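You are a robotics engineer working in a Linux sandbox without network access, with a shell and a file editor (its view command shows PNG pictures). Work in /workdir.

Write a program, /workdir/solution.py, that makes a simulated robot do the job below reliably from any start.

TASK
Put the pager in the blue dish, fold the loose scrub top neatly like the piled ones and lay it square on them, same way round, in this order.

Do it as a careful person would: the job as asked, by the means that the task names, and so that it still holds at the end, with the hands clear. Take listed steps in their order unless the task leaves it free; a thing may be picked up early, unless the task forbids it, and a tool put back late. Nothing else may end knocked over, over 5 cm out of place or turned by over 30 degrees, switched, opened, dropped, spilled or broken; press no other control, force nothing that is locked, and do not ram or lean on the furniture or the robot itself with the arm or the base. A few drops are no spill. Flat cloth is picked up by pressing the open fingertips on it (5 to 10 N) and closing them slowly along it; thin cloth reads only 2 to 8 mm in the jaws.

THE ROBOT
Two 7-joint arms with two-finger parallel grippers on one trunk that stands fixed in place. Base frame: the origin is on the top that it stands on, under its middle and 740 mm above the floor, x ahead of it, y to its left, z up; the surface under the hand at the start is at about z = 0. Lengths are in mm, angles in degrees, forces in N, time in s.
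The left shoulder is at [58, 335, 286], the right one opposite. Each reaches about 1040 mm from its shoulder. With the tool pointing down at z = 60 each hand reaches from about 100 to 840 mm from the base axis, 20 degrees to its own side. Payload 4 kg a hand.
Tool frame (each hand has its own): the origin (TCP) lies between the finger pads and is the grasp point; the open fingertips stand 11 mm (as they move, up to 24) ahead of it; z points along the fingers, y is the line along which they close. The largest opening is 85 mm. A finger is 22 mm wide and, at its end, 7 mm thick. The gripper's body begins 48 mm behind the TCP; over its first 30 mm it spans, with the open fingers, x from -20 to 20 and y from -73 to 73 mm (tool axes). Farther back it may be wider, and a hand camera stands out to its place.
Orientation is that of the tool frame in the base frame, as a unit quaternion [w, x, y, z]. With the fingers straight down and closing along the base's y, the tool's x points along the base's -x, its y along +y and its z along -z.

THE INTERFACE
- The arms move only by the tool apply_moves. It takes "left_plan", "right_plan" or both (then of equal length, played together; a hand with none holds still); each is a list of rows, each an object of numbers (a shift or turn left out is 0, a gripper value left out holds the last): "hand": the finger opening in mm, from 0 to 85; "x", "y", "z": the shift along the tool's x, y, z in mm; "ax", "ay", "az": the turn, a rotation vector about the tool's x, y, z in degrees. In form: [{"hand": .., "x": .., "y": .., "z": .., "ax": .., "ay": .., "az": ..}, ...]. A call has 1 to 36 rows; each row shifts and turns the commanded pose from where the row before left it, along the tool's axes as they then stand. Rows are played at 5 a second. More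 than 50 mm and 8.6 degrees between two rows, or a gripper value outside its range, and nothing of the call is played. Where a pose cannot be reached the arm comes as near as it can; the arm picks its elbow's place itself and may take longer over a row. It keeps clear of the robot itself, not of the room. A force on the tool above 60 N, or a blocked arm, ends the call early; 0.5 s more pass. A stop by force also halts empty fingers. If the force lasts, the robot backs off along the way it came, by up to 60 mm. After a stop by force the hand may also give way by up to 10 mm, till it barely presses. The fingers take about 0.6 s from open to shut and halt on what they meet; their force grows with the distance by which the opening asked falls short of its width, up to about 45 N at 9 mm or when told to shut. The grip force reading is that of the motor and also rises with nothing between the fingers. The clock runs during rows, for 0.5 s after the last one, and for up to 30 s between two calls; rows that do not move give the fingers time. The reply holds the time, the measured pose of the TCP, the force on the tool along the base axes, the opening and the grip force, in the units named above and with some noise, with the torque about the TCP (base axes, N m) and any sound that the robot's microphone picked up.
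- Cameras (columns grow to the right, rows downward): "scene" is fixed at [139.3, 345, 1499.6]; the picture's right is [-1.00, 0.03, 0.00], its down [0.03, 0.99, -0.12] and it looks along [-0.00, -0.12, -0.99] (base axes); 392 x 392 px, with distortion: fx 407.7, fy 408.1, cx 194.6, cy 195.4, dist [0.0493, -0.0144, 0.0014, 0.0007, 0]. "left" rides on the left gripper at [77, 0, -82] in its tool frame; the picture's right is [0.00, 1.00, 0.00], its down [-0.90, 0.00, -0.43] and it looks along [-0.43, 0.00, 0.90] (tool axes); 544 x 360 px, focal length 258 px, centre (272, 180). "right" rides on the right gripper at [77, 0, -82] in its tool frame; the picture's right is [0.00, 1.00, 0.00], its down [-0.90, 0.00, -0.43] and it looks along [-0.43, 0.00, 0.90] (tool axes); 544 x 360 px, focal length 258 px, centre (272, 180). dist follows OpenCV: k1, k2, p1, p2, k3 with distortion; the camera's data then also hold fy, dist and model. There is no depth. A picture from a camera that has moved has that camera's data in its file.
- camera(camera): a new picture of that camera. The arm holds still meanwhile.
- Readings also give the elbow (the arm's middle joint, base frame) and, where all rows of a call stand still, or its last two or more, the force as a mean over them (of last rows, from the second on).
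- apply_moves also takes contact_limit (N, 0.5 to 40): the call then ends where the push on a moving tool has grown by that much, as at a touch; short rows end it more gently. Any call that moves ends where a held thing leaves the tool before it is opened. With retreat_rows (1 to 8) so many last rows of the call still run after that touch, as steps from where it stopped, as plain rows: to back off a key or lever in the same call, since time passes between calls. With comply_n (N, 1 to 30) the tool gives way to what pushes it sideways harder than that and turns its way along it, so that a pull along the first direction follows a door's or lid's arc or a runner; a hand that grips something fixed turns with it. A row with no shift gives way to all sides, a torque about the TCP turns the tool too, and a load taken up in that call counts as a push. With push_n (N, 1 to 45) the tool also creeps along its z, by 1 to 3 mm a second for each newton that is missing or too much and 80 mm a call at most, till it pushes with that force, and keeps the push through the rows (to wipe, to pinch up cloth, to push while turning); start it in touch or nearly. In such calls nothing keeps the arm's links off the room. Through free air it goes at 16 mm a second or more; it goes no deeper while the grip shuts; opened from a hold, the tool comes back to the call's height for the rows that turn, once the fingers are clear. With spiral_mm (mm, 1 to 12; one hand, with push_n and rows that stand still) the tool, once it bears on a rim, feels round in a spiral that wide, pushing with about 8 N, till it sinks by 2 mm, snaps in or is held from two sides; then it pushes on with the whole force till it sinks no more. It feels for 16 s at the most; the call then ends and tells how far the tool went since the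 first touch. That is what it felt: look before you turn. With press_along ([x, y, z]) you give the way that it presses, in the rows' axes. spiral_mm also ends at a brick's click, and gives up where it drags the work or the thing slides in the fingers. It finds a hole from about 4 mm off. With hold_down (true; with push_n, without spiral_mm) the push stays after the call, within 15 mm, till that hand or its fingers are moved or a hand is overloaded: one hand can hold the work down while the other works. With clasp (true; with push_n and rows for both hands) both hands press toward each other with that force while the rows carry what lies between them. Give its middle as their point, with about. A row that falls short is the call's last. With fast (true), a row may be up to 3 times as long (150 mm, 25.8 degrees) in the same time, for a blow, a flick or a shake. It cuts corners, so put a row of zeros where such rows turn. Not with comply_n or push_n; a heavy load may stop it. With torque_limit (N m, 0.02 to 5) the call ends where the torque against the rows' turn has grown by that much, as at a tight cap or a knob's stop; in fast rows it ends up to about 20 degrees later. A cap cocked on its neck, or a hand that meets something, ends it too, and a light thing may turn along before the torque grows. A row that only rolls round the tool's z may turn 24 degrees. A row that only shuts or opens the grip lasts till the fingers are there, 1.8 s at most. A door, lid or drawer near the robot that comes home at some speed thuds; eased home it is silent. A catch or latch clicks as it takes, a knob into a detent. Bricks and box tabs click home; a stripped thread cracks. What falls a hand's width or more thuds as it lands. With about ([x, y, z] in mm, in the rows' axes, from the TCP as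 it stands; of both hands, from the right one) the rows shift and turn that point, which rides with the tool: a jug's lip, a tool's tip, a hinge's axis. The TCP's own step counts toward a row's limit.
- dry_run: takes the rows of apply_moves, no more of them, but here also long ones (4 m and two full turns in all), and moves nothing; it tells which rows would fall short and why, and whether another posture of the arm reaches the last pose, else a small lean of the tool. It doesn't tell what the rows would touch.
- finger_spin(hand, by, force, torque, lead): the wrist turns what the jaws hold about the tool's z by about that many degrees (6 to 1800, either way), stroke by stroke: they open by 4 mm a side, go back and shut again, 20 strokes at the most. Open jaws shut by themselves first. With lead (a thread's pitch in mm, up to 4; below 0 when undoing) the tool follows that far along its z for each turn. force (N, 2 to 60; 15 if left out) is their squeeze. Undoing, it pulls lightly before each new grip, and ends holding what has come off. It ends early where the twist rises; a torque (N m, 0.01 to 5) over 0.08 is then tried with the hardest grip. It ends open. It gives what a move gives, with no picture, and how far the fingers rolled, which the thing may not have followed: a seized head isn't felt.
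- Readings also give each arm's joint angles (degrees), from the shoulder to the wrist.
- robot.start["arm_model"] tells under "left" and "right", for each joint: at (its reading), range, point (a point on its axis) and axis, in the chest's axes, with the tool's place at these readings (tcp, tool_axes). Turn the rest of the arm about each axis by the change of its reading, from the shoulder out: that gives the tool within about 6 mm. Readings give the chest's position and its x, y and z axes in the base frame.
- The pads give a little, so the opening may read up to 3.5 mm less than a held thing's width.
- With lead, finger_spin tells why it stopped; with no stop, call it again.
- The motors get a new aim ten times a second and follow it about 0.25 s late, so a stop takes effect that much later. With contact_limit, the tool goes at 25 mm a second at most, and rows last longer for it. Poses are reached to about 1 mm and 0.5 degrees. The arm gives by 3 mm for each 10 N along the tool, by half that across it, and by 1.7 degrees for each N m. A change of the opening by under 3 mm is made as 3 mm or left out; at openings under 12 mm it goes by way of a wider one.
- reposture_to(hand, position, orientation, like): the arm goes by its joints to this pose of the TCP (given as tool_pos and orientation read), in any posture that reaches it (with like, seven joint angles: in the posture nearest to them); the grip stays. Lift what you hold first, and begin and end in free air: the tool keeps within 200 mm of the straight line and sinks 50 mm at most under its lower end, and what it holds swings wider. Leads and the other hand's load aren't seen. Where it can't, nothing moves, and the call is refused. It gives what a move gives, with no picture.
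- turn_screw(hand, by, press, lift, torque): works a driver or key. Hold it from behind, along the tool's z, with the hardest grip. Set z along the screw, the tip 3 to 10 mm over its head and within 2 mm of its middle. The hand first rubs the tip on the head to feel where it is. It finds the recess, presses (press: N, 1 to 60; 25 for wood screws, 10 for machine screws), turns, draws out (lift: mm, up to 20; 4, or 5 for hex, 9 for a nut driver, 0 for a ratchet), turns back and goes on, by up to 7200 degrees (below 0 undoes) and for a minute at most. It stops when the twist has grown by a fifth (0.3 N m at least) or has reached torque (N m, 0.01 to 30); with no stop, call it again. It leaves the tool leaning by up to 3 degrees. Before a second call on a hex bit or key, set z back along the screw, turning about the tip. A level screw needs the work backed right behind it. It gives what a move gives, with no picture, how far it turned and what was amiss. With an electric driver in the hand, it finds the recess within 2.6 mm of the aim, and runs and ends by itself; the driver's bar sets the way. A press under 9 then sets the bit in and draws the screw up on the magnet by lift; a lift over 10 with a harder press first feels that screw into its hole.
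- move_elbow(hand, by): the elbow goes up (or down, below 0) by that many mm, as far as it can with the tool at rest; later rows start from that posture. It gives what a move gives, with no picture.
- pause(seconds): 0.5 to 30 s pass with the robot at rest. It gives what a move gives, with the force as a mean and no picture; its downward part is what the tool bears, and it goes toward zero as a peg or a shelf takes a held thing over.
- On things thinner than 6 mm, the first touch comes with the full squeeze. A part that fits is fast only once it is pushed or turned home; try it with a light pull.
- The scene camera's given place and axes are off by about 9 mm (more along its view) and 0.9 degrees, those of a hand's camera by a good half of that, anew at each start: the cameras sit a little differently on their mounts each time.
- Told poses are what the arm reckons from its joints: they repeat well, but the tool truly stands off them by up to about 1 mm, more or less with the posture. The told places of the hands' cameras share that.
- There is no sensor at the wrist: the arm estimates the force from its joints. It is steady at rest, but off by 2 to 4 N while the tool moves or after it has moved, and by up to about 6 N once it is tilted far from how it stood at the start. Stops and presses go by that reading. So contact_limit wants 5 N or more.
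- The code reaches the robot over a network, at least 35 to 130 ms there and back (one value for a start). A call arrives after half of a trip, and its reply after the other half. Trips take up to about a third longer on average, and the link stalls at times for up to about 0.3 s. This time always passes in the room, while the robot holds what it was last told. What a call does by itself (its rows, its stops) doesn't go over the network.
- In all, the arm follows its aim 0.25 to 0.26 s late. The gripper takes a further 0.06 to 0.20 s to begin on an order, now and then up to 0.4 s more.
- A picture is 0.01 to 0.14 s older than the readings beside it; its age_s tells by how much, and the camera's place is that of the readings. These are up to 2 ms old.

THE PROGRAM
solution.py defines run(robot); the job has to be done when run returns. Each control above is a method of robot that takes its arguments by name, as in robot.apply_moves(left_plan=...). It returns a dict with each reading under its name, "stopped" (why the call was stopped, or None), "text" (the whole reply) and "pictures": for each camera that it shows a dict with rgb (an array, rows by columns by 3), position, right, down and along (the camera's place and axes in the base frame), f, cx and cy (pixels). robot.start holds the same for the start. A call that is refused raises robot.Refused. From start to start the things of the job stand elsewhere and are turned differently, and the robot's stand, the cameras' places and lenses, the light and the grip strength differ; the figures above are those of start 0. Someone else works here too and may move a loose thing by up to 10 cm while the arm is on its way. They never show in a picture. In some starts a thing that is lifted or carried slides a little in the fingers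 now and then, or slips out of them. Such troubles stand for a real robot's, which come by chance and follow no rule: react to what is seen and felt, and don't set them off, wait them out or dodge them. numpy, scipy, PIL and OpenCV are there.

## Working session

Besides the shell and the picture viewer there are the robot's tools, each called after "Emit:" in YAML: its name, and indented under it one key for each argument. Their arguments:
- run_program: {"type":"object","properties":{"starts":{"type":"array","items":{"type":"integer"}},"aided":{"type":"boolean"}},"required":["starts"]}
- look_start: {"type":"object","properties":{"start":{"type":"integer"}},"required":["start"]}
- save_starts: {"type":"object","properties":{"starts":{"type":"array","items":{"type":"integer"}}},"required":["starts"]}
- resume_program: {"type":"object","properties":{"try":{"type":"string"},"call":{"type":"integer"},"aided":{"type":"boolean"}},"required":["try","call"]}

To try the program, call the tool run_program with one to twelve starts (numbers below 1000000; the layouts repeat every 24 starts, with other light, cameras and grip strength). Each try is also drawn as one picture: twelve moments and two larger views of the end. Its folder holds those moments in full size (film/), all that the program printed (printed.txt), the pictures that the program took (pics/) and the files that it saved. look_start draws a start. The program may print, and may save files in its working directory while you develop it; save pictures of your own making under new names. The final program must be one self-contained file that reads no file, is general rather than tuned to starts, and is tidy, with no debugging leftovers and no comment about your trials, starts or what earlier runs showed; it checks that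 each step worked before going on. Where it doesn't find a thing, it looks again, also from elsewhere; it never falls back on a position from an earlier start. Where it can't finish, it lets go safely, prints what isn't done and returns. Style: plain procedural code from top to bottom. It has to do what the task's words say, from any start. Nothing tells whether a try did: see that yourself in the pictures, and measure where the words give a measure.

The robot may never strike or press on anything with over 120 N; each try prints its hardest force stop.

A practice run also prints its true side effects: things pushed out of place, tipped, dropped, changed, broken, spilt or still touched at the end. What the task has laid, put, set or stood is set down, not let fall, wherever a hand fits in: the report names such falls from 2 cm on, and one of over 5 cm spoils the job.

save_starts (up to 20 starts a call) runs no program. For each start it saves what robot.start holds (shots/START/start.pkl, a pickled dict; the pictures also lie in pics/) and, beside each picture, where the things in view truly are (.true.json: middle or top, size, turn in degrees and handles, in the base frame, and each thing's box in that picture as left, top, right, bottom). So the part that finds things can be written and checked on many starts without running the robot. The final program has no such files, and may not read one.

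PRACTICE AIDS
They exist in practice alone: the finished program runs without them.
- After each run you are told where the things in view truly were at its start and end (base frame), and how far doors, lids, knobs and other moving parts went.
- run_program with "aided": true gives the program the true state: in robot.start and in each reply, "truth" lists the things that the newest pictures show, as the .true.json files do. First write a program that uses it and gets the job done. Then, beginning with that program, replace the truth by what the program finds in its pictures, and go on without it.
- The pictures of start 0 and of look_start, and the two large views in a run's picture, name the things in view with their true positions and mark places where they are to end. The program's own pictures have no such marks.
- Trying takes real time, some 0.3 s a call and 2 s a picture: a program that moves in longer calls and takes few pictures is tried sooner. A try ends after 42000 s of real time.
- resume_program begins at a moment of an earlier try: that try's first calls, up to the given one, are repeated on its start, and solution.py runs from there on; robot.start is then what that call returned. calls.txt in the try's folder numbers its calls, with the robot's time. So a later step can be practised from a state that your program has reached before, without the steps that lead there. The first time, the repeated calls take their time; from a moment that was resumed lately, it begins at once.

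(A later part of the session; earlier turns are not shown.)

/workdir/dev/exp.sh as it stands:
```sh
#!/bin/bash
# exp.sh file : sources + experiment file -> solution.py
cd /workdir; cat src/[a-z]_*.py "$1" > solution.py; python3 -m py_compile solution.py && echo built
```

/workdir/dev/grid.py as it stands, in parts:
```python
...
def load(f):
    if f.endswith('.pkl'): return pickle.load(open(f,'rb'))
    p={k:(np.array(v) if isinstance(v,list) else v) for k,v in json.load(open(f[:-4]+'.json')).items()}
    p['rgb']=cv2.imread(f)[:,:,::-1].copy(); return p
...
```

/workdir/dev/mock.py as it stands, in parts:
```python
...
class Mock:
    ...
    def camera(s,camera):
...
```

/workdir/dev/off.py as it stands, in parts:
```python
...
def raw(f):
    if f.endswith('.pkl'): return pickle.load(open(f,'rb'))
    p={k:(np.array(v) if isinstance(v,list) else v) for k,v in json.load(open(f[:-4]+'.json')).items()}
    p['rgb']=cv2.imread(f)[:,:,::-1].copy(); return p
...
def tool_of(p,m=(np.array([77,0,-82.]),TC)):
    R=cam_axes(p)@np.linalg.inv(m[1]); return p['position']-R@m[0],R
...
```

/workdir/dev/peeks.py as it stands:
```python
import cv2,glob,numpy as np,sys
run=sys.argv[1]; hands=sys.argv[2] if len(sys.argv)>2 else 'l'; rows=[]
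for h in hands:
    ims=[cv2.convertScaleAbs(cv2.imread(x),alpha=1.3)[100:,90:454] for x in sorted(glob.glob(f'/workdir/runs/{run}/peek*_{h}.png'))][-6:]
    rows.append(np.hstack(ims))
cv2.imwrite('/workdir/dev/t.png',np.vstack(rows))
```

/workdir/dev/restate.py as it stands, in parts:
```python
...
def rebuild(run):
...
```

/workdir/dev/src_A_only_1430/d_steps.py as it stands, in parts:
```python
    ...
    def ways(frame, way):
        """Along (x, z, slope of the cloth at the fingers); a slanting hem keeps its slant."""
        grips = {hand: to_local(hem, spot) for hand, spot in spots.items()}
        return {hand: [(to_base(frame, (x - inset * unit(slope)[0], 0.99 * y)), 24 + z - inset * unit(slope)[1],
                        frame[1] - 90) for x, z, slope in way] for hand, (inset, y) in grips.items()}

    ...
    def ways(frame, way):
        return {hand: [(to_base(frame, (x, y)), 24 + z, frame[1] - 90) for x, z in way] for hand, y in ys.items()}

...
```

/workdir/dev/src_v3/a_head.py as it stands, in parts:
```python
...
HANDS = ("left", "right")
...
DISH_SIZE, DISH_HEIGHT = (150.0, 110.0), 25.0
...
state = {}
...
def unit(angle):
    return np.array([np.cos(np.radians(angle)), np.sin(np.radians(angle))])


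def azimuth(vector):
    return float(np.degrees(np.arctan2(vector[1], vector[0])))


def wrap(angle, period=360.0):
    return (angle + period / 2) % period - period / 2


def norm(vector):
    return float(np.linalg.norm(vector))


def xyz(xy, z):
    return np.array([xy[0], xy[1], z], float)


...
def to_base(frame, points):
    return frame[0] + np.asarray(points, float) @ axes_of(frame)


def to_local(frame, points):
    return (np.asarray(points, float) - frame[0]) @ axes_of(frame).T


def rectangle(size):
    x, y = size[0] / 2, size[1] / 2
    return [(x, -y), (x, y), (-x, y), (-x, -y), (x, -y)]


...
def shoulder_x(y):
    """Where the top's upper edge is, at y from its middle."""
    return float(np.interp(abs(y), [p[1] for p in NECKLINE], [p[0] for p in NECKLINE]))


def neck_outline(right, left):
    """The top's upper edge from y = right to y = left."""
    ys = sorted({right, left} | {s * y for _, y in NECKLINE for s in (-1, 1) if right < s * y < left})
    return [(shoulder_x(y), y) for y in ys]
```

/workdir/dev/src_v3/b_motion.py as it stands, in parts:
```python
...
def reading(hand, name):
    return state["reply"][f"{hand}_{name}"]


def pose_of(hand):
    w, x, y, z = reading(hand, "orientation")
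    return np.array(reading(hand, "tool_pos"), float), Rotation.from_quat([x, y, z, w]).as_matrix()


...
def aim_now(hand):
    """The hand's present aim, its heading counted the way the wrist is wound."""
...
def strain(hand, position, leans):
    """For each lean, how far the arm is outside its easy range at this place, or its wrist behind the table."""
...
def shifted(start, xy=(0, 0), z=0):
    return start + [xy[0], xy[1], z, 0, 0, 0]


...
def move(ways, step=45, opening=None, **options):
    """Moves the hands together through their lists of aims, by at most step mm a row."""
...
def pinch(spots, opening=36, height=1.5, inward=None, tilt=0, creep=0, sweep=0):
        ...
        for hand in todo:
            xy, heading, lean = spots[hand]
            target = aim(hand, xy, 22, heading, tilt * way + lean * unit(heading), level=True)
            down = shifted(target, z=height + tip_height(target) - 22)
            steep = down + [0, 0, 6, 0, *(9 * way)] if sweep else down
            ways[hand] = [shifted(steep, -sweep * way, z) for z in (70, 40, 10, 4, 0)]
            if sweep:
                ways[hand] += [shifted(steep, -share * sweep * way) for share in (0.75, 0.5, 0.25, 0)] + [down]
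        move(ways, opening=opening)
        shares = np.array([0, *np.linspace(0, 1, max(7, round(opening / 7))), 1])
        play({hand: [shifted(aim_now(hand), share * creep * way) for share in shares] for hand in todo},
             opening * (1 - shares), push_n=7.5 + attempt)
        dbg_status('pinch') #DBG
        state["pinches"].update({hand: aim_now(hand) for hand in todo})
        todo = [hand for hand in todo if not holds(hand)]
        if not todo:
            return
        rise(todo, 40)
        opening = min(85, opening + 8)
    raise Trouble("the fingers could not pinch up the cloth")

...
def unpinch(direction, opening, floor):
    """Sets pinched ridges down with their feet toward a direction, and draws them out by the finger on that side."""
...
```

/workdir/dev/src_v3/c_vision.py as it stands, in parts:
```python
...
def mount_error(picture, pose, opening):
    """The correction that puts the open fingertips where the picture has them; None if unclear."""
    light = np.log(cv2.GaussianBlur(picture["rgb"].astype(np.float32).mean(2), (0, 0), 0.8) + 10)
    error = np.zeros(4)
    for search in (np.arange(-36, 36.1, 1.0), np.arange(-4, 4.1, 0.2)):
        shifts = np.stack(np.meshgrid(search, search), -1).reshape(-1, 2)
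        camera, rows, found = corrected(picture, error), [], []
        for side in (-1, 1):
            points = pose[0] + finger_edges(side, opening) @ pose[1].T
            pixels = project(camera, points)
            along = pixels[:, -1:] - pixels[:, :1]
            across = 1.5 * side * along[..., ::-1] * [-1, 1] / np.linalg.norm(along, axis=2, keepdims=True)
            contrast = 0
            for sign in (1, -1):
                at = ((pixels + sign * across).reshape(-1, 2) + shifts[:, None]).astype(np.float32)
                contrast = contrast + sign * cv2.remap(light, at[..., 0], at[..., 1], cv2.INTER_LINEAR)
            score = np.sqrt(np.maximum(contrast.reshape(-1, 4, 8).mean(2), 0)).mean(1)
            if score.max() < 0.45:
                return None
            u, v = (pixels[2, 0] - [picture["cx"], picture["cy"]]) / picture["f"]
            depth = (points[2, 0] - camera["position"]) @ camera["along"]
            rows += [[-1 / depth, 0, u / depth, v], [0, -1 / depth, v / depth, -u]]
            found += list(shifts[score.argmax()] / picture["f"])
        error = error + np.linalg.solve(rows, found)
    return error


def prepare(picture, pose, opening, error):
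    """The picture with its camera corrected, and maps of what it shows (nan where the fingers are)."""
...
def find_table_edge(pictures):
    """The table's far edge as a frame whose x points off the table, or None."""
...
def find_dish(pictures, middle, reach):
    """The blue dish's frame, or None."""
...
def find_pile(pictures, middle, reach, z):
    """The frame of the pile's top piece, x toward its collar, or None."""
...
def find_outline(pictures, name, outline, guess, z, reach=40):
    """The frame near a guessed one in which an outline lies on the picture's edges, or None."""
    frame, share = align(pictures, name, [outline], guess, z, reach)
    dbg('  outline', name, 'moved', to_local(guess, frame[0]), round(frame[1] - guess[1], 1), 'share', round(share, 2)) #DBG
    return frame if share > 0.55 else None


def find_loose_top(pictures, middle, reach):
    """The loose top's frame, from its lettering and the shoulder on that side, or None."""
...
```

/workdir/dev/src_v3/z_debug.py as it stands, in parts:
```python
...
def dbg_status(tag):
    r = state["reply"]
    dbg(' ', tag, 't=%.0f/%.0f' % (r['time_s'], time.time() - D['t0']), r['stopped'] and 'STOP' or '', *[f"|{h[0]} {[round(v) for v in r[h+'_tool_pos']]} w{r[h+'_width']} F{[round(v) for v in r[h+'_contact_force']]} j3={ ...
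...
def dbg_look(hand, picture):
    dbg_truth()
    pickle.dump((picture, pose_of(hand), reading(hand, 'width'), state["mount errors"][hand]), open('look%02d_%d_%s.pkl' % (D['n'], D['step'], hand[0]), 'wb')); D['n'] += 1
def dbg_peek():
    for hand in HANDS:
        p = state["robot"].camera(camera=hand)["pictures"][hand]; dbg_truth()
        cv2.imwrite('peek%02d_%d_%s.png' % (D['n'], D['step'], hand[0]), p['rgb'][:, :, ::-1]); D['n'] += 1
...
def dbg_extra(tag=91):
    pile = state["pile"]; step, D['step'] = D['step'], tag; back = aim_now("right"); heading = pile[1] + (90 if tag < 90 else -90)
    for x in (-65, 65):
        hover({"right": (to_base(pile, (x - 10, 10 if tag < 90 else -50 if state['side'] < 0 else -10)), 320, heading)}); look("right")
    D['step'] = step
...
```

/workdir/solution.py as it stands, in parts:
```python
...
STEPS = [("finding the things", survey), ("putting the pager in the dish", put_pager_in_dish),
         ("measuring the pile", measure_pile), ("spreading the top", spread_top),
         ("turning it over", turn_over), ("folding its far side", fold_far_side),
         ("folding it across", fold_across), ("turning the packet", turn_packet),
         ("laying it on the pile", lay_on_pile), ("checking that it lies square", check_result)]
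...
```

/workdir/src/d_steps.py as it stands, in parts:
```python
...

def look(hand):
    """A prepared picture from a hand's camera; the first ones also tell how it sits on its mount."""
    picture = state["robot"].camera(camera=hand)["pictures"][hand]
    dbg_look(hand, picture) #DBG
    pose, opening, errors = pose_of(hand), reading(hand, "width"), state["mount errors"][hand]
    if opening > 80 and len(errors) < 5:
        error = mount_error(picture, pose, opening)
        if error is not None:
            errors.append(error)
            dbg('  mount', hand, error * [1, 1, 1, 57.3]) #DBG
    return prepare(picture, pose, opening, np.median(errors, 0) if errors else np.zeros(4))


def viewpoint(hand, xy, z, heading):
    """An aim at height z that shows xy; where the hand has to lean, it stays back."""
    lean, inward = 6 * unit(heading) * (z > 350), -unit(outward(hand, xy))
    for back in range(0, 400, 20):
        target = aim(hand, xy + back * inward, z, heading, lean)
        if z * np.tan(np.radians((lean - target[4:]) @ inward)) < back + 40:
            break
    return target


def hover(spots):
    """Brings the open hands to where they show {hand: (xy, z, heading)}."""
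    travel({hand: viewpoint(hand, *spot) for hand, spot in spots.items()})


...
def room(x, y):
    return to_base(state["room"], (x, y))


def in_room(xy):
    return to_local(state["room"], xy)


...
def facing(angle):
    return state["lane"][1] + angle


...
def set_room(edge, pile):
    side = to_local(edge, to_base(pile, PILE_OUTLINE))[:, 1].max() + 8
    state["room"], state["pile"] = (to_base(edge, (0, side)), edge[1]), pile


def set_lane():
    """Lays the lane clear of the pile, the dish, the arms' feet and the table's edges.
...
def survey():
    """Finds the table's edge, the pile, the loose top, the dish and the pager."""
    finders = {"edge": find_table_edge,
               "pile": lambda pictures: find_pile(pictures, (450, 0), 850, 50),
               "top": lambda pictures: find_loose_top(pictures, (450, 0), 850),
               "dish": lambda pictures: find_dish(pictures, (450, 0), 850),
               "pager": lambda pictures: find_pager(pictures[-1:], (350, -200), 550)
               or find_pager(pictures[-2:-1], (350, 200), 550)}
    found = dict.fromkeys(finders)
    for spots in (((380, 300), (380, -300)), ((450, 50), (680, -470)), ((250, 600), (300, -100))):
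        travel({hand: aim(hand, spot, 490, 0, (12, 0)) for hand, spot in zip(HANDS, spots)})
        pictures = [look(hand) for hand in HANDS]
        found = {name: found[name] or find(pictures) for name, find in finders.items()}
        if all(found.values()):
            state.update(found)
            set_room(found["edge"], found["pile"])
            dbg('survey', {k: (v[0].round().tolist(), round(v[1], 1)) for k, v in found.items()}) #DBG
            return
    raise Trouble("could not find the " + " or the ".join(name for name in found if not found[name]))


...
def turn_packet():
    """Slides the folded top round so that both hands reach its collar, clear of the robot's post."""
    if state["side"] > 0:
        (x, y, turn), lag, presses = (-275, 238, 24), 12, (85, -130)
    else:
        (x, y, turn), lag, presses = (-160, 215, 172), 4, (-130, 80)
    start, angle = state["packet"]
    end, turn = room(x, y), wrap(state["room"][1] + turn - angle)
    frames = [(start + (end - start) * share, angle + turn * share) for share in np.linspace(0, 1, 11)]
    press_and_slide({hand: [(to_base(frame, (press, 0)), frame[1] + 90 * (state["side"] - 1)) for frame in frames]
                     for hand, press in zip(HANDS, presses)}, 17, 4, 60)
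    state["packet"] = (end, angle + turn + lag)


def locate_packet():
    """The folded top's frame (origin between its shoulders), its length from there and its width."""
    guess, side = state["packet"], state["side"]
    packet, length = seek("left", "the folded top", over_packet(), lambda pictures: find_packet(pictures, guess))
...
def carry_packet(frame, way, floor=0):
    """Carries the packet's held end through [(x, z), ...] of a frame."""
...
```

View /workdir/dev/t.png

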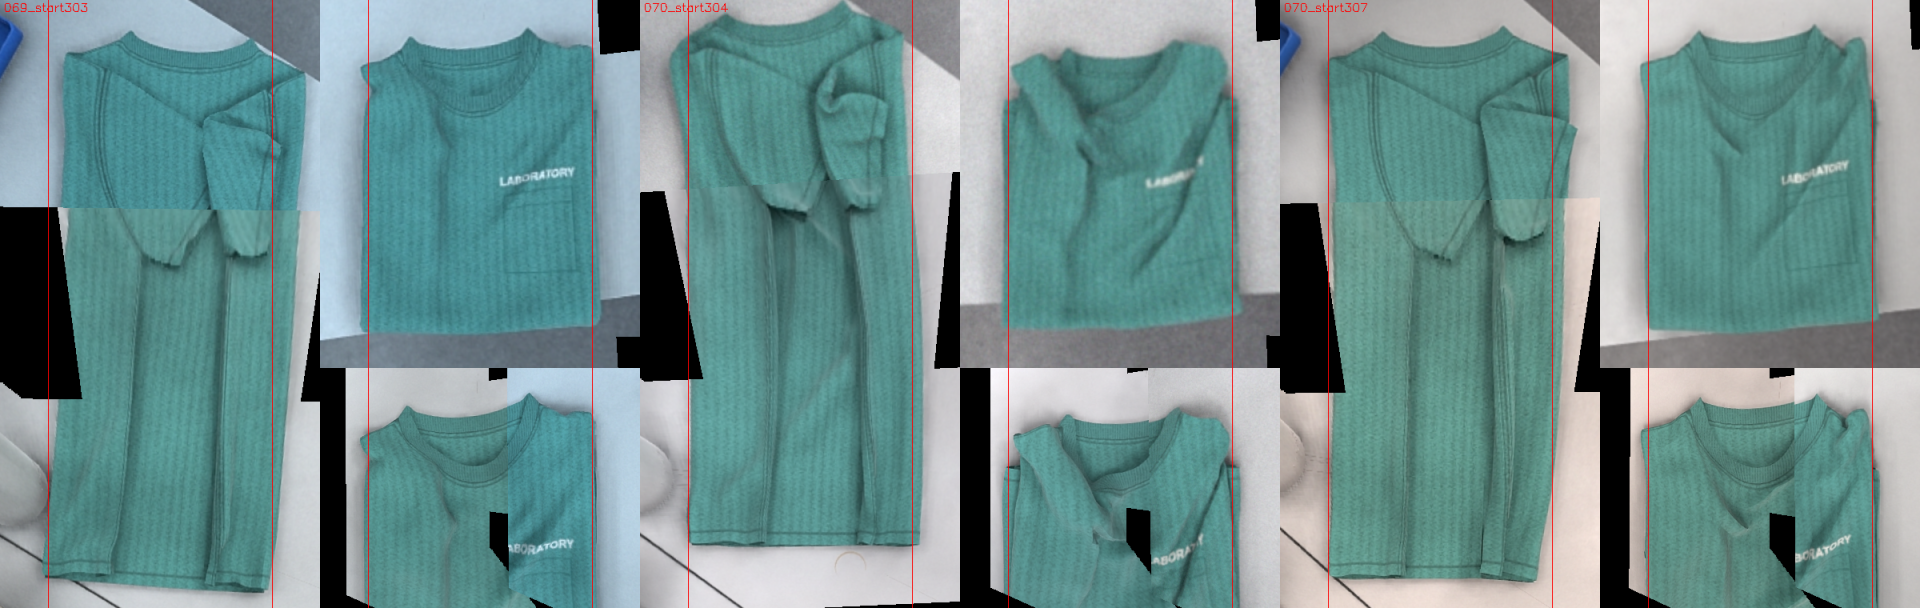

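```bash
cd /workdir; ls runs/070_start304/pics/*.png | xargs -n1 basename | tr '\n' ' '; awk '{printf "%s:%s ", $1, substr($4,1,1)}' runs/070_start304/calls.txt; echo; python3 - <<'E'
import cv2,glob,numpy as np
f=sorted(glob.glob('/workdir/runs/070_start304/pics/*_left.png'))[-7:-2]
g=sorted(glob.glob('/workdir/runs/062_start88/pics/*_left.png'))
print([x[-12:] for x in f],[x[-12:] for x in g])
a=[cv2.convertScaleAbs(cv2.imread(x),alpha=1.2) for x in f[1:4]]
import pickle
b=[cv2.convertScaleAbs(pickle.load(open(x,'rb'))[0]['rgb'][...,::-1].copy(),alpha=1.2) for x in ['/workdir/runs/062_start88/look11_4_l.pkl','/workdir/runs/062_start88/look13_5_l.pkl','/workdir/runs/062_start88/look15_6_l.pkl']]
cv2.imwrite('/workdir/dev/t.png',np.vstack([np.hstack([cv2.convertScaleAbs(cv2.imread(x),alpha=1.2) for x in f[1:4]]),np.hstack(b)]))
E
```

```text
000_left.png 000_right.png 000_scene.png 003_left.png 004_right.png 006_left.png 007_right.png 013_right.png 020_right.png 028_right.png 032_right.png 035_right.png 042_left.png 044_left.png 051_right.png 066_left.png 067_right.png 079_left.png 080_right.png 089_left.png 090_right.png 097_left.png 098_right.png 109_right.png 113_right.png 114_left.png 118_left.png 119_right.png 146_right.png 1:a 2:c 3:c 4:a 5:c 6:c 7:a 8:a 9:r 10:c 11:a 12:a 13:a 14:a 15:a 16:c 17:a 18:a 19:a 20:a 21:a 22:a 23:c 24:a 25:r 26:c 27:a 28:c 29:a 30:a 31:a 32:a 33:c 34:a 35:c 36:a 37:a 38:a 39:a 40:c 41:a 42:a 43:a 44:a 45:a 46:a 47:a 48:a 49:r 50:c 51:c 52:a 53:a 54:a 55:a 56:a 57:a 58:a 59:a 60:c 61:c 62:a 63:a 64:a 65:a 66:a 67:a 68:a 69:c 70:c 71:a 72:a 73:a 74:a 75:c 76:c 77:a 78:a 79:a 80:a 81:a 82:a 83:a 84:a 85:a 86:c 87:a 88:r 89:c 90:c 91:r 92:a 93:c 94:c 95:a 96:a 97:a 98:a 99:a 100:a 101:a 102:a 103:a 104:a 105:a 106:a 107:a 108:a 109:a 110:a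 111:a 112:a 113:a 114:a 115:a 116:a 117:c 
['044_left.png', '066_left.png', '079_left.png', '089_left.png', '097_left.png'] ['000_left.png', '003_left.png', '006_left.png', '042_left.png', '064_left.png', '077_left.png', '088_left.png', '094_left.png', '097_left.png', '113_left.png', '117_left.png', '125_left.png', '134_left.png']
```

View /workdir/dev/t.png

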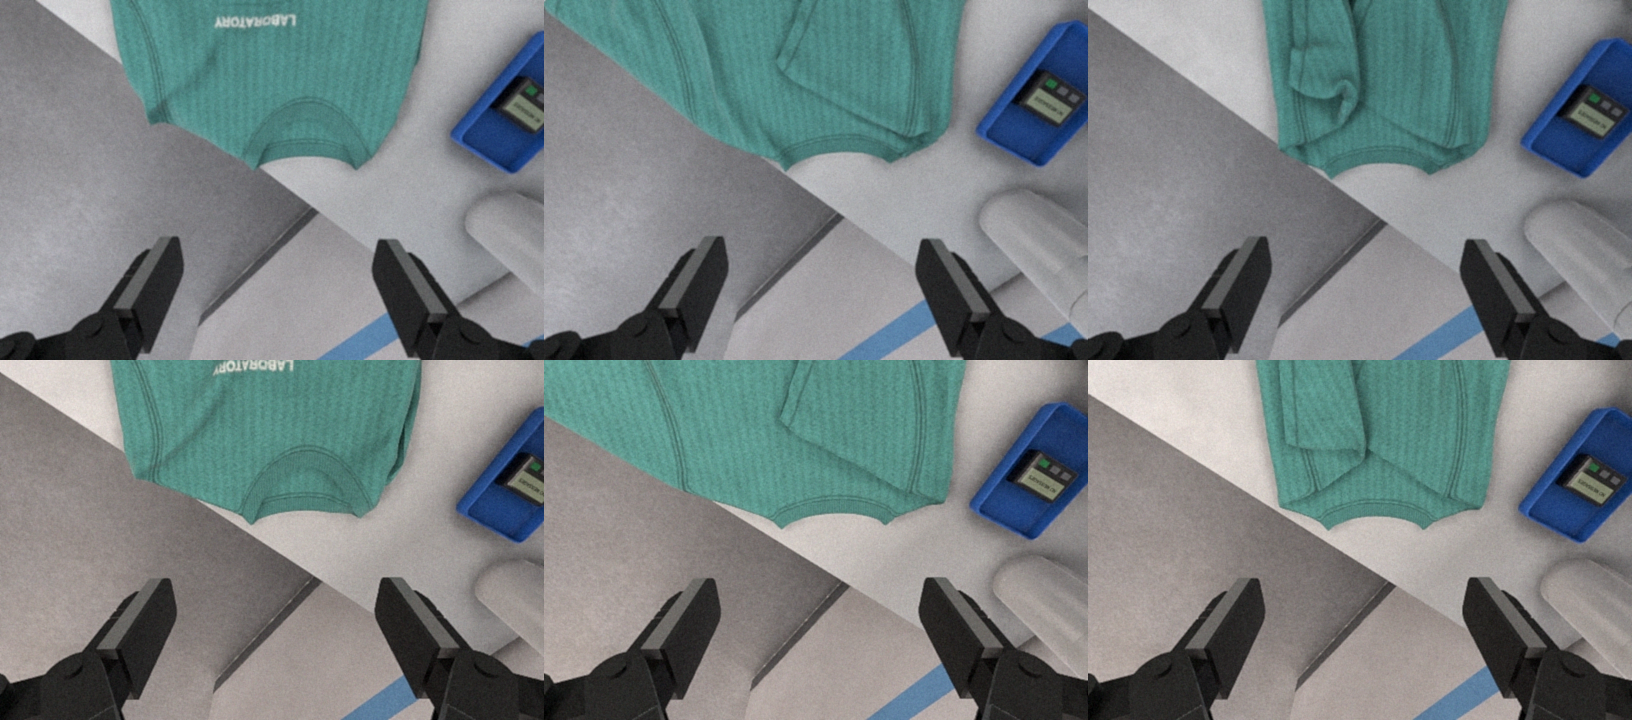

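```bash
cd /workdir; cat > /tmp/t3.py <<'E'
import sys; sys.argv=['x']
exec(open('/workdir/dev/restate.py').read())
P=rebuild('070_start304'); os.chdir('/tmp')
for n,h,p,pose in P[:20]:
    d=find_dish([p],(70,150),200) or find_outline([p],"dish",rectangle(DISH_SIZE),(np.array([66,152.]),57),23)
    if d: print(n,d[0].round(),round(d[1],1),'hand',pose[0].round())
print('lane',state['lane'],state['room'],state['pile'])
L=[q for q in P if q[0] in('066_left.png','079_left.png','089_left.png')]
for n,h,p,pose in L:
    print(n,'hand in lane',to_local(state['lane'],pose[0][:2]).round())
st=pickle.load(open('/workdir/runs/062_start88/state9.pk','rb')); print('88',st['lane'],st['room'],st['dish'])
E
python3 /tmp/t3.py 2>&1 | grep -v "^ \[\|outline"; grep -E "neck|lane|near |hem |strip|shoulders|mid-arc" runs/062_start88/log.txt | grep -v -E "TRUE|CORN" | cut -c1-200
```

```text
003_left.png [ 85. 154.] 56.1 hand [376. 301. 489.]
004_right.png [ 90. 145.] 55.5 hand [ 375. -301.  489.]
006_left.png [ 79. 150.] 56.3 hand [447.  51. 488.]
020_right.png [ 75. 154.] 55.4 hand [ 75. 142.  68.]
028_right.png [ 79. 152.] 55.7 hand [ 74. 153. 148.]
032_right.png [ 78. 152.] 56.3 hand [ 74. 152. 220.]
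066_left.png [ 88. 146.] 56.2 hand [400. 142. 279.]
079_left.png [ 66. 143.] 60.4 hand [353. 147. 280.]
089_left.png [ 67. 142.] 60.2 hand [357. 134. 280.]
lane (array([ 113., -474.]), -9.0) (array([ 803.7, -161.6]), np.float64(45.0)) (array([ 759.2, -453.2]), np.float64(234.08095513079505))
066_left.png hand in lane [187. 653.]
079_left.png hand in lane [140. 651.]
089_left.png hand in lane [146. 639.]
88 (array([ 110., -471.]), -9.0) (array([ 805.9, -153.1]), np.float64(44.8)) (array([ 74.6, 152.5]), 55.124671936035156)
lane ([ 110. -471.] -9) -1
near 42.37 far 388
neck [376.  148.5] 2.2
hem [-651.5 -161. ] spots ([522.4  92.5] [ 436.6 -498.4])
neck [353.9 159.6] 2.2
near [-652.5  158.5] far [-671.5 -223.5] fold [-100.   148.5] sleeve [ -62.3 -260. ] reach 275 travels {left: 225, right: 122}
neck [360.9 160.2] 0.5
strip ([-659.5  152.5] [-670.5 -135.5]) ([-150.   141.5] [-150.  -142.5]) ([ -40.  -138.5] [ -70.  -140.5] [-100.  -142.5] [-130.  -142.5])
shoulders [[  -2.5  146.5]
mid-arc ([-70. 143.] [ -70. -144.]) [22.5  0. ] [-407.1  227.8] -168
packet ([ 382.1 -228.4] -142.8) length 359.1 near [[  -1.5  147.5]
```

```bash
cd /workdir; cat > /tmp/t4.py <<'E'
import sys; sys.argv=['x']
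exec(open('/workdir/dev/restate.py').read())
dbg=lambda *a:0
for run in ['070_start304','069_start303','070_start307','060_start207','060_start211','070_start305','070_start309','068_start300']:
    P=rebuild(run); os.chdir('/tmp')
    L=[q for q in P if q[1]=='left' and 270<q[3][0][2]<290]
    p=L[0]; body=(p[3][0][:2]+to_base((np.zeros(2),facing(90)),(60,30)),facing(90))
    neck=find_outline([p[2]],"cloth",neck_outline(-150,130),body,4)
    print(run,p[0],'neck in lane',to_local(state['lane'],neck[0]).round(),round(neck[1]-facing(90),1),'planned',to_local(state['lane'],body[0]).round(),'spot room x',in_room(to_base(neck,(shoulder_x(152)-18,-152)))[0].round(), 'edge',round(state['room'][0]@unit(state['room'][1])))
    if run.endswith('307'):
        Lq=[q for q in P if q[1]=='left']; R=[q for q in P if q[1]=='right']
        views=[find_pile([q[2]],state['pile'][0],420,47) for q in R[-4:-2]]
        state['pile']=((views[0][0]+views[1][0])/2,views[0][1]+wrap(views[1][1]-views[0][1])/2); print(state['pile'])
        pickle.dump(dict(state),open(f'/workdir/runs/{run}/state9.pk','wb'))
E
python3 /tmp/t4.py 2>&1; tail -26 runs/070_start307/calls.txt | awk '{printf "%s:%.1f:%s ", $1,$2-p, substr($4,1,3); p=$2}'
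```

```text
070_start304 066_left.png neck in lane [140. 699.] 3.9 planned [157. 713.] spot room x 6.0 edge 454
069_start303 057_left.png neck in lane [177. 656.] -0.3 planned [186. 665.] spot room x -18.0 edge 458
070_start307 060_left.png neck in lane [185. 661.] 1.2 planned [195. 669.] spot room x -16.0 edge 454
(array([ 750.2, -485.2]), np.float64(241.3545194013256))
060_start207 058_left.png neck in lane [172. 653.] 2.4 planned [183. 663.] spot room x -16.0 edge 454
060_start211 061_left.png neck in lane [185. 657.] -0.3 planned [196. 666.] spot room x -21.0 edge 458
070_start305 052_left.png neck in lane [229. 660.] 0.7 planned [244. 670.] spot room x -69.0 edge 602
070_start309 054_left.png neck in lane [236. 654.] -2.2 planned [241. 663.] spot room x -66.0 edge 604
068_start300 083_left.png neck in lane [232. 659.] -0.5 planned [240. 665.] spot room x -53.0 edge 602
87:204.0:app 88:0.0:cam 89:0.1:cam 90:1.9:app 91:3.8:app 92:1.9:app 93:3.3:app 94:2.2:app 95:3.5:app 96:2.8:app 97:3.3:app 98:3.3:app 99:1.7:app 100:3.0:app 101:1.0:app 102:3.4:app 103:1.7:app 104:1.3:app 105:2.8:app 106:1.0:app 107:1.9:app 108:1.4:app 109:2.4:app 110:0.9:app 111:5.6:app 112:0.1:cam 
```

```bash
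cd /workdir; cat > /tmp/t5.py <<'E'
exec(open('/workdir/dev/off.py').read())
dbg=lambda *a:0
d='/workdir/runs/070_start304/pics/'; E={'left':[],'right':[]}
def lk(n):
    h=n.split('_')[1]; p=raw(d+n+'.png'); pose=tool_of(p); e=mount_error(p,pose,85.2)
    if e is not None and len(E[h])<5: E[h].append(e)
    print(n,None if e is None else (e*[1,1,1,57.3]),pose[0].round())
    return prepare(p,pose,85.2,np.median(E[h],0) if E[h] else np.zeros(4))
S=[lk('003_left'),lk('004_right')]; edge=find_table_edge(S); print('edge',edge,norm(edge[0])); pile=find_pile(S,(450,0),850,50); print('pile',pile,'top',find_loose_top(S,(450,0),850),'dish',find_dish(S,(450,0),850))
S=[lk('006_left'),lk('007_right')]; pile=pile or find_pile(S,(450,0),850,50); print(pile)
for n in ('013_right','028_right'): lk(n)
dish=find_dish([lk('032_right')],(76,154),300); print('dish',dish)
pile=find_pile([lk('035_right')],pile[0],420,50); print('pile',pile)
state['dish']=dish; set_room(edge,pile); set_lane(); print(state['lane'],state['room'])
for n in ('042_left','044_left','051_right','066_left','067_right','079_left','080_right'):
    pose=tool_of(raw(d+n+'.png')); print(n,pose[0].round(),'heading',round(azimuth(pose[1][:,0]),1))
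E
python3 /tmp/t5.py
```

```text
003_left [-4.3 -7.6  0.8 -3.8] [376. 301. 489.]
004_right [-2.7  1.7  8.3  0.3] [ 375. -301.  489.]
edge (array([306.6, 342.9]), np.float64(48.2)) 460.00000000000006
pile None top (array([423.1,  91.2]), np.float64(47.23104173305191)) dish None
006_left [-2.9 -4.   4.1 -0.6] [447.  51. 488.]
007_right [-2.8  1.8  8.5  0.3] [ 672. -470.  489.]
(array([ 764.1, -453.5]), np.float64(234.03963890112823))
013_right [-2.7  1.8  8.4  0.3] [ 467. -473.  150.]
028_right None [ 74. 153. 148.]
032_right None [ 74. 152. 220.]
dish (array([ 77.6, 151.9]), 56.3099365234375)
035_right [-2.7  1.7  8.1  0.4] [ 642. -433.  442.]
pile (array([ 759.2, -453.2]), np.float64(234.0770026365724))
(array([ 128., -438.]), -6.0) (array([ 830.1, -125.2]), np.float64(48.2))
042_left [ 554. -106.  149.] heading 19.3
044_left [ 529. -118.  150.] heading 16.7
051_right [ 558. -279.  170.] heading 14.5
066_left [400. 142. 279.] heading -96.2
067_right [ 342. -396.  280.] heading -96.0
079_left [353. 147. 280.] heading -96.1
080_right [ 296. -391.  279.] heading -96.0
```

```bash
cd /workdir; cat > /tmp/t6.py <<'E'
exec(open('/workdir/dev/off.py').read())
runs=sorted(glob.glob('/workdir/runs/0[567][0-9]_start[23][0-9][0-9]'))+sorted(glob.glob('/workdir/runs/045_*'))+glob.glob('/workdir/runs/062_*')+glob.glob('/workdir/runs/047_*')
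meds=[];n=0;none=0
for r in runs:
    if '061_' in r: continue
    for h in HANDS:
        E=[]
        for f in sorted(glob.glob(f'{r}/pics/*_{h}.png'))[1:7]:
            p=raw(f); pose=tool_of(p)
            if pose[0][2]<100: continue
            e=mount_error(p,pose,85.2); n+=1
            if e is None: none+=1
            else: E.append((f[-13:-4],e*[1,1,1,57.3]))
        if len(E)<3: continue
        m=np.median([e for _,e in E],0); meds.append(m)
        for k,e in E:
            if np.any(abs(e-m)>[2,2,3,1]): print(r[-12:],k,e,'median',m)
meds=np.array(meds); print(n,none,'std',meds.std(0),'mean',meds.mean(0),'max',abs(meds).max(0))
E
python3 /tmp/t6.py
```

```text
058_start200 /021_left [  1.   -3.9 -12.1   0. ] median [-1.7 -3.4 -4.1 -0.5]
059_start202 /003_left [-3.5 -2.5  7.4 -0.2] median [-3.3 -2.   8.   0.9]
059_start202 068_right [ 0.2 -0.9 -1.3  1. ] median [-0.7 -2.  -0.9 -0.2]
059_start203 /007_left [ 3.   0.9 -1.5  1.6] median [ 2.5 -0.1 -1.7  0. ]
060_start207 004_right [ 3.5 -4.1 -1.1  3.7] median [ 2.1 -0.5  1.   0.1]
060_start211 004_right [ 3.3 -2.4  4.3  2.6] median [ 2.2 -1.2  4.3  0.3]
060_start211 029_right [ 0.7 -1.2  1.3  0.3] median [ 2.2 -1.2  4.3  0.3]
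070_start304 /003_left [-4.3 -7.6  0.8 -3.8] median [-3.  -4.3  3.9 -0.7]
070_start304 /044_left [-2.5 -3.6  3.9  0.4] median [-3.  -4.3  3.9 -0.7]
070_start307 004_right [ 1.7 -2.3  3.3  2.6] median [ 0.7  0.6  5.1 -0.3]
070_start308 /003_left [-1.9 -4.8  4.5 -2.5] median [-1.  -1.4  6.6  0.2]
070_start309 /026_left [-3.4 -1.8  1.   0.8] median [-3.9 -2.1  1.2 -0.2]
/045_start24 008_right [ -6.5   1.8 -11.1  -1. ] median [ -6.2   1.3 -10.8   0.1]
/045_start63 023_right [ 0.4  2.   6.9 -0.4] median [0.9 1.3 6.9 0.6]
/045_start64 004_right [ 2.5 -4.7  4.3  2.5] median [ 1.6 -1.7  6.5 -0.2]
/045_start67 004_right [ 2.1 -4.7  4.5  2.6] median [ 1.  -1.7  6.7 -0.2]
/045_start72 /026_left [-0.  -3.4 -4.7  0. ] median [-1.8 -1.8  1.6 -0.1]
/062_start88 /003_left [-1.4  2.6  6.8 -2.2] median [-1.4  5.4  9.7 -0.2]
/062_start88 004_right [-1.1 -1.6  6.1  0.6] median [ 0.3 -0.  11.3  0.1]
/062_start87 004_right [ 5.3 -5.9 -9.   2.9] median [ 4.  -2.7 -6.6  0.1]
270 35 std [3.  2.9 5.7 0.4] mean [ 0.2 -1.2  2.4 -0.1] max [ 7.7  9.6 15.   2.1]
```

```bash
cd /workdir; python3 - <<'E'
p='src/c_vision.py'; s=open(p).read()
s=s.replace("""        error = error + np.linalg.solve(rows, found)
    return error
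""","""        error = error + np.linalg.solve(rows, found)
    return error if abs(np.degrees(error[3])) < 1.4 else None
""")
open(p,'w').write(s)
p='src/d_steps.py'; s=open(p).read()
a=s.index('def look(hand)'); b=s.index('def viewpoint')
s=s[:a]+'''def calibrate(hand, picture):
    """How a hand's camera sits on its mount, by this picture and the earlier ones."""
    opening, errors = reading(hand, "width"), state["mount errors"][hand]
    if opening > 80 and len(errors) < 5:
        error = mount_error(picture, pose_of(hand), opening)
        if error is not None:
            errors.append(error)
            dbg('  mount', hand, error * [1, 1, 1, 57.3]) #DBG
    return np.median(errors, 0) if errors else np.zeros(4)


def look(hand):
    """A new, prepared picture from a hand's camera."""
    picture = state["robot"].camera(camera=hand)["pictures"][hand]
    dbg_look(hand, picture) #DBG
    return prepare(picture, pose_of(hand), reading(hand, "width"), calibrate(hand, picture))


'''+s[b:]
s=s.replace('''    found = dict.fromkeys(finders)
''','''    found = dict.fromkeys(finders)
    for hand in HANDS:
        if hand in state["reply"]["pictures"]:
            calibrate(hand, state["reply"]["pictures"][hand])
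''')
s=s.replace('''    start, angle = state["packet"]
    end, turn = room(x, y), wrap(state["room"][1] + turn - angle)
''','''    start, angle = state["packet"]
    end = room(x, y)

    def in_reach(heading):
        return strain("right", xyz(to_base((end, heading), (145, -105)), 95), -19 * unit(heading)[None])[0] < 900

    while state["side"] > 0 and turn > 2 and not in_reach(state["room"][1] + turn + lag):
        turn -= 1
    dbg('turn', turn) #DBG
    turn = wrap(state["room"][1] + turn - angle)
''')
open(p,'w').write(s)
p='src/b_motion.py'; s=open(p).read()
s=s.replace('''        move(ways, opening=opening)
        shares =''','''        move(ways, opening=opening)
        if any(norm(aim_now(hand)[:3] - aims[-1][:3]) > 20 for hand, aims in ways.items()):
            dbg('   approach fell short') #DBG
            move({hand: [shifted(aims[-1], z=30), aims[-1]] for hand, aims in ways.items()})
        shares =''')
open(p,'w').write(s)
E
cat > /tmp/t7.py <<'E'
exec(open('/workdir/dev/off.py').read())
for ry in (-190,-169,-155,-145,-130,-119,-105):
    state['room']=(np.array([604.,ry]),0.); end=room(-275,238); turn=24
    while turn>2 and not strain("right", xyz(to_base((end, turn+12), (145, -105)), 95), -19 * unit(turn+12)[None])[0] < 900: turn-=1
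    print(ry,turn,end='; ')
print()
ok=0;n=0
for r in sorted(glob.glob('/workdir/runs/0[567][0-9]_start[23][0-9][0-9]')):
    if '061_' in r: continue
    for h in HANDS:
        E=[]
        for f in sorted(glob.glob(f'{r}/pics/*_{h}.png'))[:7]:
            p=raw(f); E.append(mount_error(p,tool_of(p),85.2))
        n+=1
        if E[0] is not None:
            ok+=1; d=(E[0]-np.median([e for e in E[1:] if e is not None],0))*[1,1,1,57.3]
            if np.any(abs(d)>[2,2,3,.8]): print(r[-8:],h,d)
print(ok,n)
import pickle; s=pickle.load(open('/workdir/shots/3/start.pkl','rb')); print(list(s['pictures']))
E
python3 /tmp/t7.py; python3 - <<'E'
import json,glob
for s in range(24):
    t=json.load(open(glob.glob(f'/workdir/shots/{s}/pics/*scene.true.json')[0])); t=t if isinstance(t,list) else t.get('things',t)
    print(s,[(round(x['centre'][1]),round(x['yaw'])) for x in t if x['name'].startswith('folded') and x['centre'][2]>40],end=' ')
E
```

```text
-190 24; -169 24; -155 21; -145 18; -130 14; -119 12; -105 9; 
start200 right [-0.3  0.4 -0.3 -0.9]
start202 left [-0.2 -0.5 -0.1 -1. ]
start207 right [-0.5  0.5  0.1 -0.9]
start211 right [ 0.9  0.8  3.  -0.3]
start306 left [-0.6 -0.1  0.2 -1. ]
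31 32
['scene', 'right', 'left']
0 [(-310, 95)] 1 [(-333, 93)] 2 [(-302, 90)] 3 [(-484, 141)] 4 [(-318, 99)] 5 [(-334, 86)] 6 [(-327, 92)] 7 [] 8 [] 9 [(-333, 95)] 10 [] 11 [] 12 [(-320, 90)] 13 [(-321, 87)] 14 [] 15 [(-490, 149)] 16 [(-453, 144)] 17 [(-295, 95)] 18 [(-319, 90)] 19 [(-487, 151)] 20 [] 21 [(-296, 97)] 22 [(-301, 90)] 23 [(-304, 88)] 
```

```bash
cd /workdir; cat > dev/x_307.py <<'E'
RESUME = ('070_start307', 9)
def x_step():
    state["pinches"] = {}
    pile, floor, half, opening, length, hang = state["pile"], state["pile height"], 101.5, 85, 352, 237
    state["grips"] = {"left": (half, 42), "right": (-half, 0)}
    fold = (to_base(pile, (-5 - length / 2, 0)), pile[1] + 180)
    dbg('at', [to_local((to_base(fold, (5, 15)), fold[1]), aim_now(h)[:2]) for h in HANDS], [aim_now(h) for h in HANDS])
    dbg_peek()
    carry_packet(fold, [(-120, hang - 130), (70 - hang, 90)], floor); dbg_peek()
    carry_packet(fold, [(8 - hang, 50)], floor); dbg_peek()
    global move
    real = move
    def spy(*a, **k):
        global move
        real(*a, **k); move = real; dbg_status('landed'); dbg_peek()
    move = spy
    unpinch(pile[1], opening, floor)
    hover({"left": (room(-200, 400), 300, facing(0))})
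    dbg_extra(81)
STEPS[9] = ("x", x_step)
E
dev/exp.sh dev/x_307.py
```

```text
built
```

Emit:
resume_program:
  try: "070_start307"
  call: 97
  aided: true

```text
start 307: the program ran to its end; ended at 245 s after 20 calls; force stops 0; side effects: none; picture: runs/071_start307/film.png
truly, at the start (base frame, mm): pager middle [428.0, -456.0, 10.0], turned 155.0 degrees; dish top [46.0, 163.0, 4.0], turned 144.0 degrees; teal scrub top middle [305.0, -89.0, 7.0], its own corners (two of the hem, then the upper outer ends) [[371.0, 188.0, 2.0], [572.0, -265.0, 2.0], [575.0, -246.0, 5.0], [227.0, -84.0, 9.0]], the middle of its top edge [385.0, 88.0, 6.0], 49% lying open; folded teal scrub top middle [751.0, -487.0, 49.0], turned 151.0 degrees; folded teal scrub top middle [740.0, -487.0, 29.0], turned 152.0 degrees; folded teal scrub top middle [744.0, -497.0, 9.0], turned 149.0 degrees
truly, at the end (base frame, mm): pager middle [47.0, 164.0, 14.0], turned -36.0 degrees; dish top [46.0, 164.0, 4.0], turned 144.0 degrees; teal scrub top middle [761.0, -460.0, 73.0], its own corners (two of the hem, then the upper outer ends) [[745.0, -569.0, 72.0], [668.0, -522.0, 86.0], [762.0, -542.0, 73.0], [833.0, -513.0, 68.0]], the middle of its top edge [672.0, -585.0, 61.0], 28% lying open; folded teal scrub top middle [751.0, -487.0, 49.0], turned 151.0 degrees; folded teal scrub top middle [739.0, -487.0, 29.0], turned 152.0 degrees; folded teal scrub top middle [744.0, -498.0, 9.0], turned 149.0 degrees; long red sample tube middle [1020.0, -529.0, 59.0], turned 135.0 degrees; short yellow sample tube middle [1047.0, -556.0, 46.0], turned 135.0 degrees
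The pager is in the dish and the folded top lies on the pile.
```

```bash
cd /workdir; cut -c1-190 runs/071_start307/log.txt | grep -v -E "TRUE"; sed -i 's/\[100:,90:454\]/[:,50:494]/' dev/peeks.py; python3 dev/peeks.py 071_start307 lr
```

```text
== 9 x calls 0 t=227/2695
at ([-23.5 101. ] [ -23.2 -101.9]) ([ 726.3 -287.   262.7  -28.6   32.8  -30.4] [ 904.5 -384.   264.   -28.7   32.8   -1.8])
   CORNERS ((-218 135 42) (-228 -152 22) (-123 -145 237) (-144 130 242)) neck (-132 -14) H ((-151 20) (-163 -64)) 0.09
  carried t=230/2786  |l [658, -412, 161] w9.3 F[0, 1, 1] j3=-13 |r [839, -519, 171] w9.9 F[-2, 0, 1] j3=4
   CORNERS ((-213 139 26) (-219 -146 49) (25 -135 138) (5 143 148)) neck (10 0) H ((-2 30) (-12 -48)) 0.21
  carried t=231/2837  |l [628, -464, 123] w9.3 F[0, 2, -1] j3=-10 |r [811, -573, 132] w9.9 F[0, 0, 2] j3=4
   CORNERS ((-186 137 70) (-176 -152 62) (85 -135 99) (68 143 106)) neck (59 -4) H ((58 25) (47 -49)) 0.24
   CORNERS ((-186 137 70) (-176 -152 62) (85 -135 99) (67 142 106)) neck (59 -4) H ((58 25) (47 -49)) 0.24
   SHORT left 11.3 1.5 [ 645. -464.   96.  -69.   35.  -52.] (49.5 79 -10.8 37.6 33.1 0.1 -8.9)
   SHORT right 8.3 0.5 [ 825. -562.   91.  -29.   21.    1.] (-21.4 65.7 -3.1 38 -6.6 56.8 -5.4)
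  landed t=233/2907  |l [635, -453, 96] w9.3 F[-3, -1, 9] j3=-11 |r [817, -566, 98] w9.9 F[-5, -4, 11] j3=-3
   CORNERS ((-187 136 70) (-176 -152 62) (58 -146 74) (52 144 70)) neck (56 -7) H ((48 29) (46 -53)) 0.23
   SHORT left 9.3 1.1 [ 613. -516.   97.  -70.   38.  -61.] (58.5 84.2 9.7 33.8 18.3 -9.2 -14.9)
   SHORT right 8.5 0.7 [ 799. -618.   85.  -29.   21.    1.] (-26.9 66.6 -5 39.8 -7.7 55.4 0.4)
  drawn t=236/3013  |l [606, -494, 78] w85.2 F[1, 5, 6] j3=10 |r [794, -612, 78] w85.6 F[1, 2, 6] j3=-5
   CORNERS ((-187 136 70) (-175 -152 62) (115 -147 58) (120 132 60)) neck (120 -16) H ((76 34) (72 -56)) 0.27
   SHORT left 9.8 0.7 [ 617. -510.  171.  -70.   38.  -59.] (57.2 76.8 3.4 37.1 23.3 -4.3 -13.6)
  mount right [1.9 2.3 5.9 0.8]
  mount right [ 1.5  1.9  5.1 -0.1]
```

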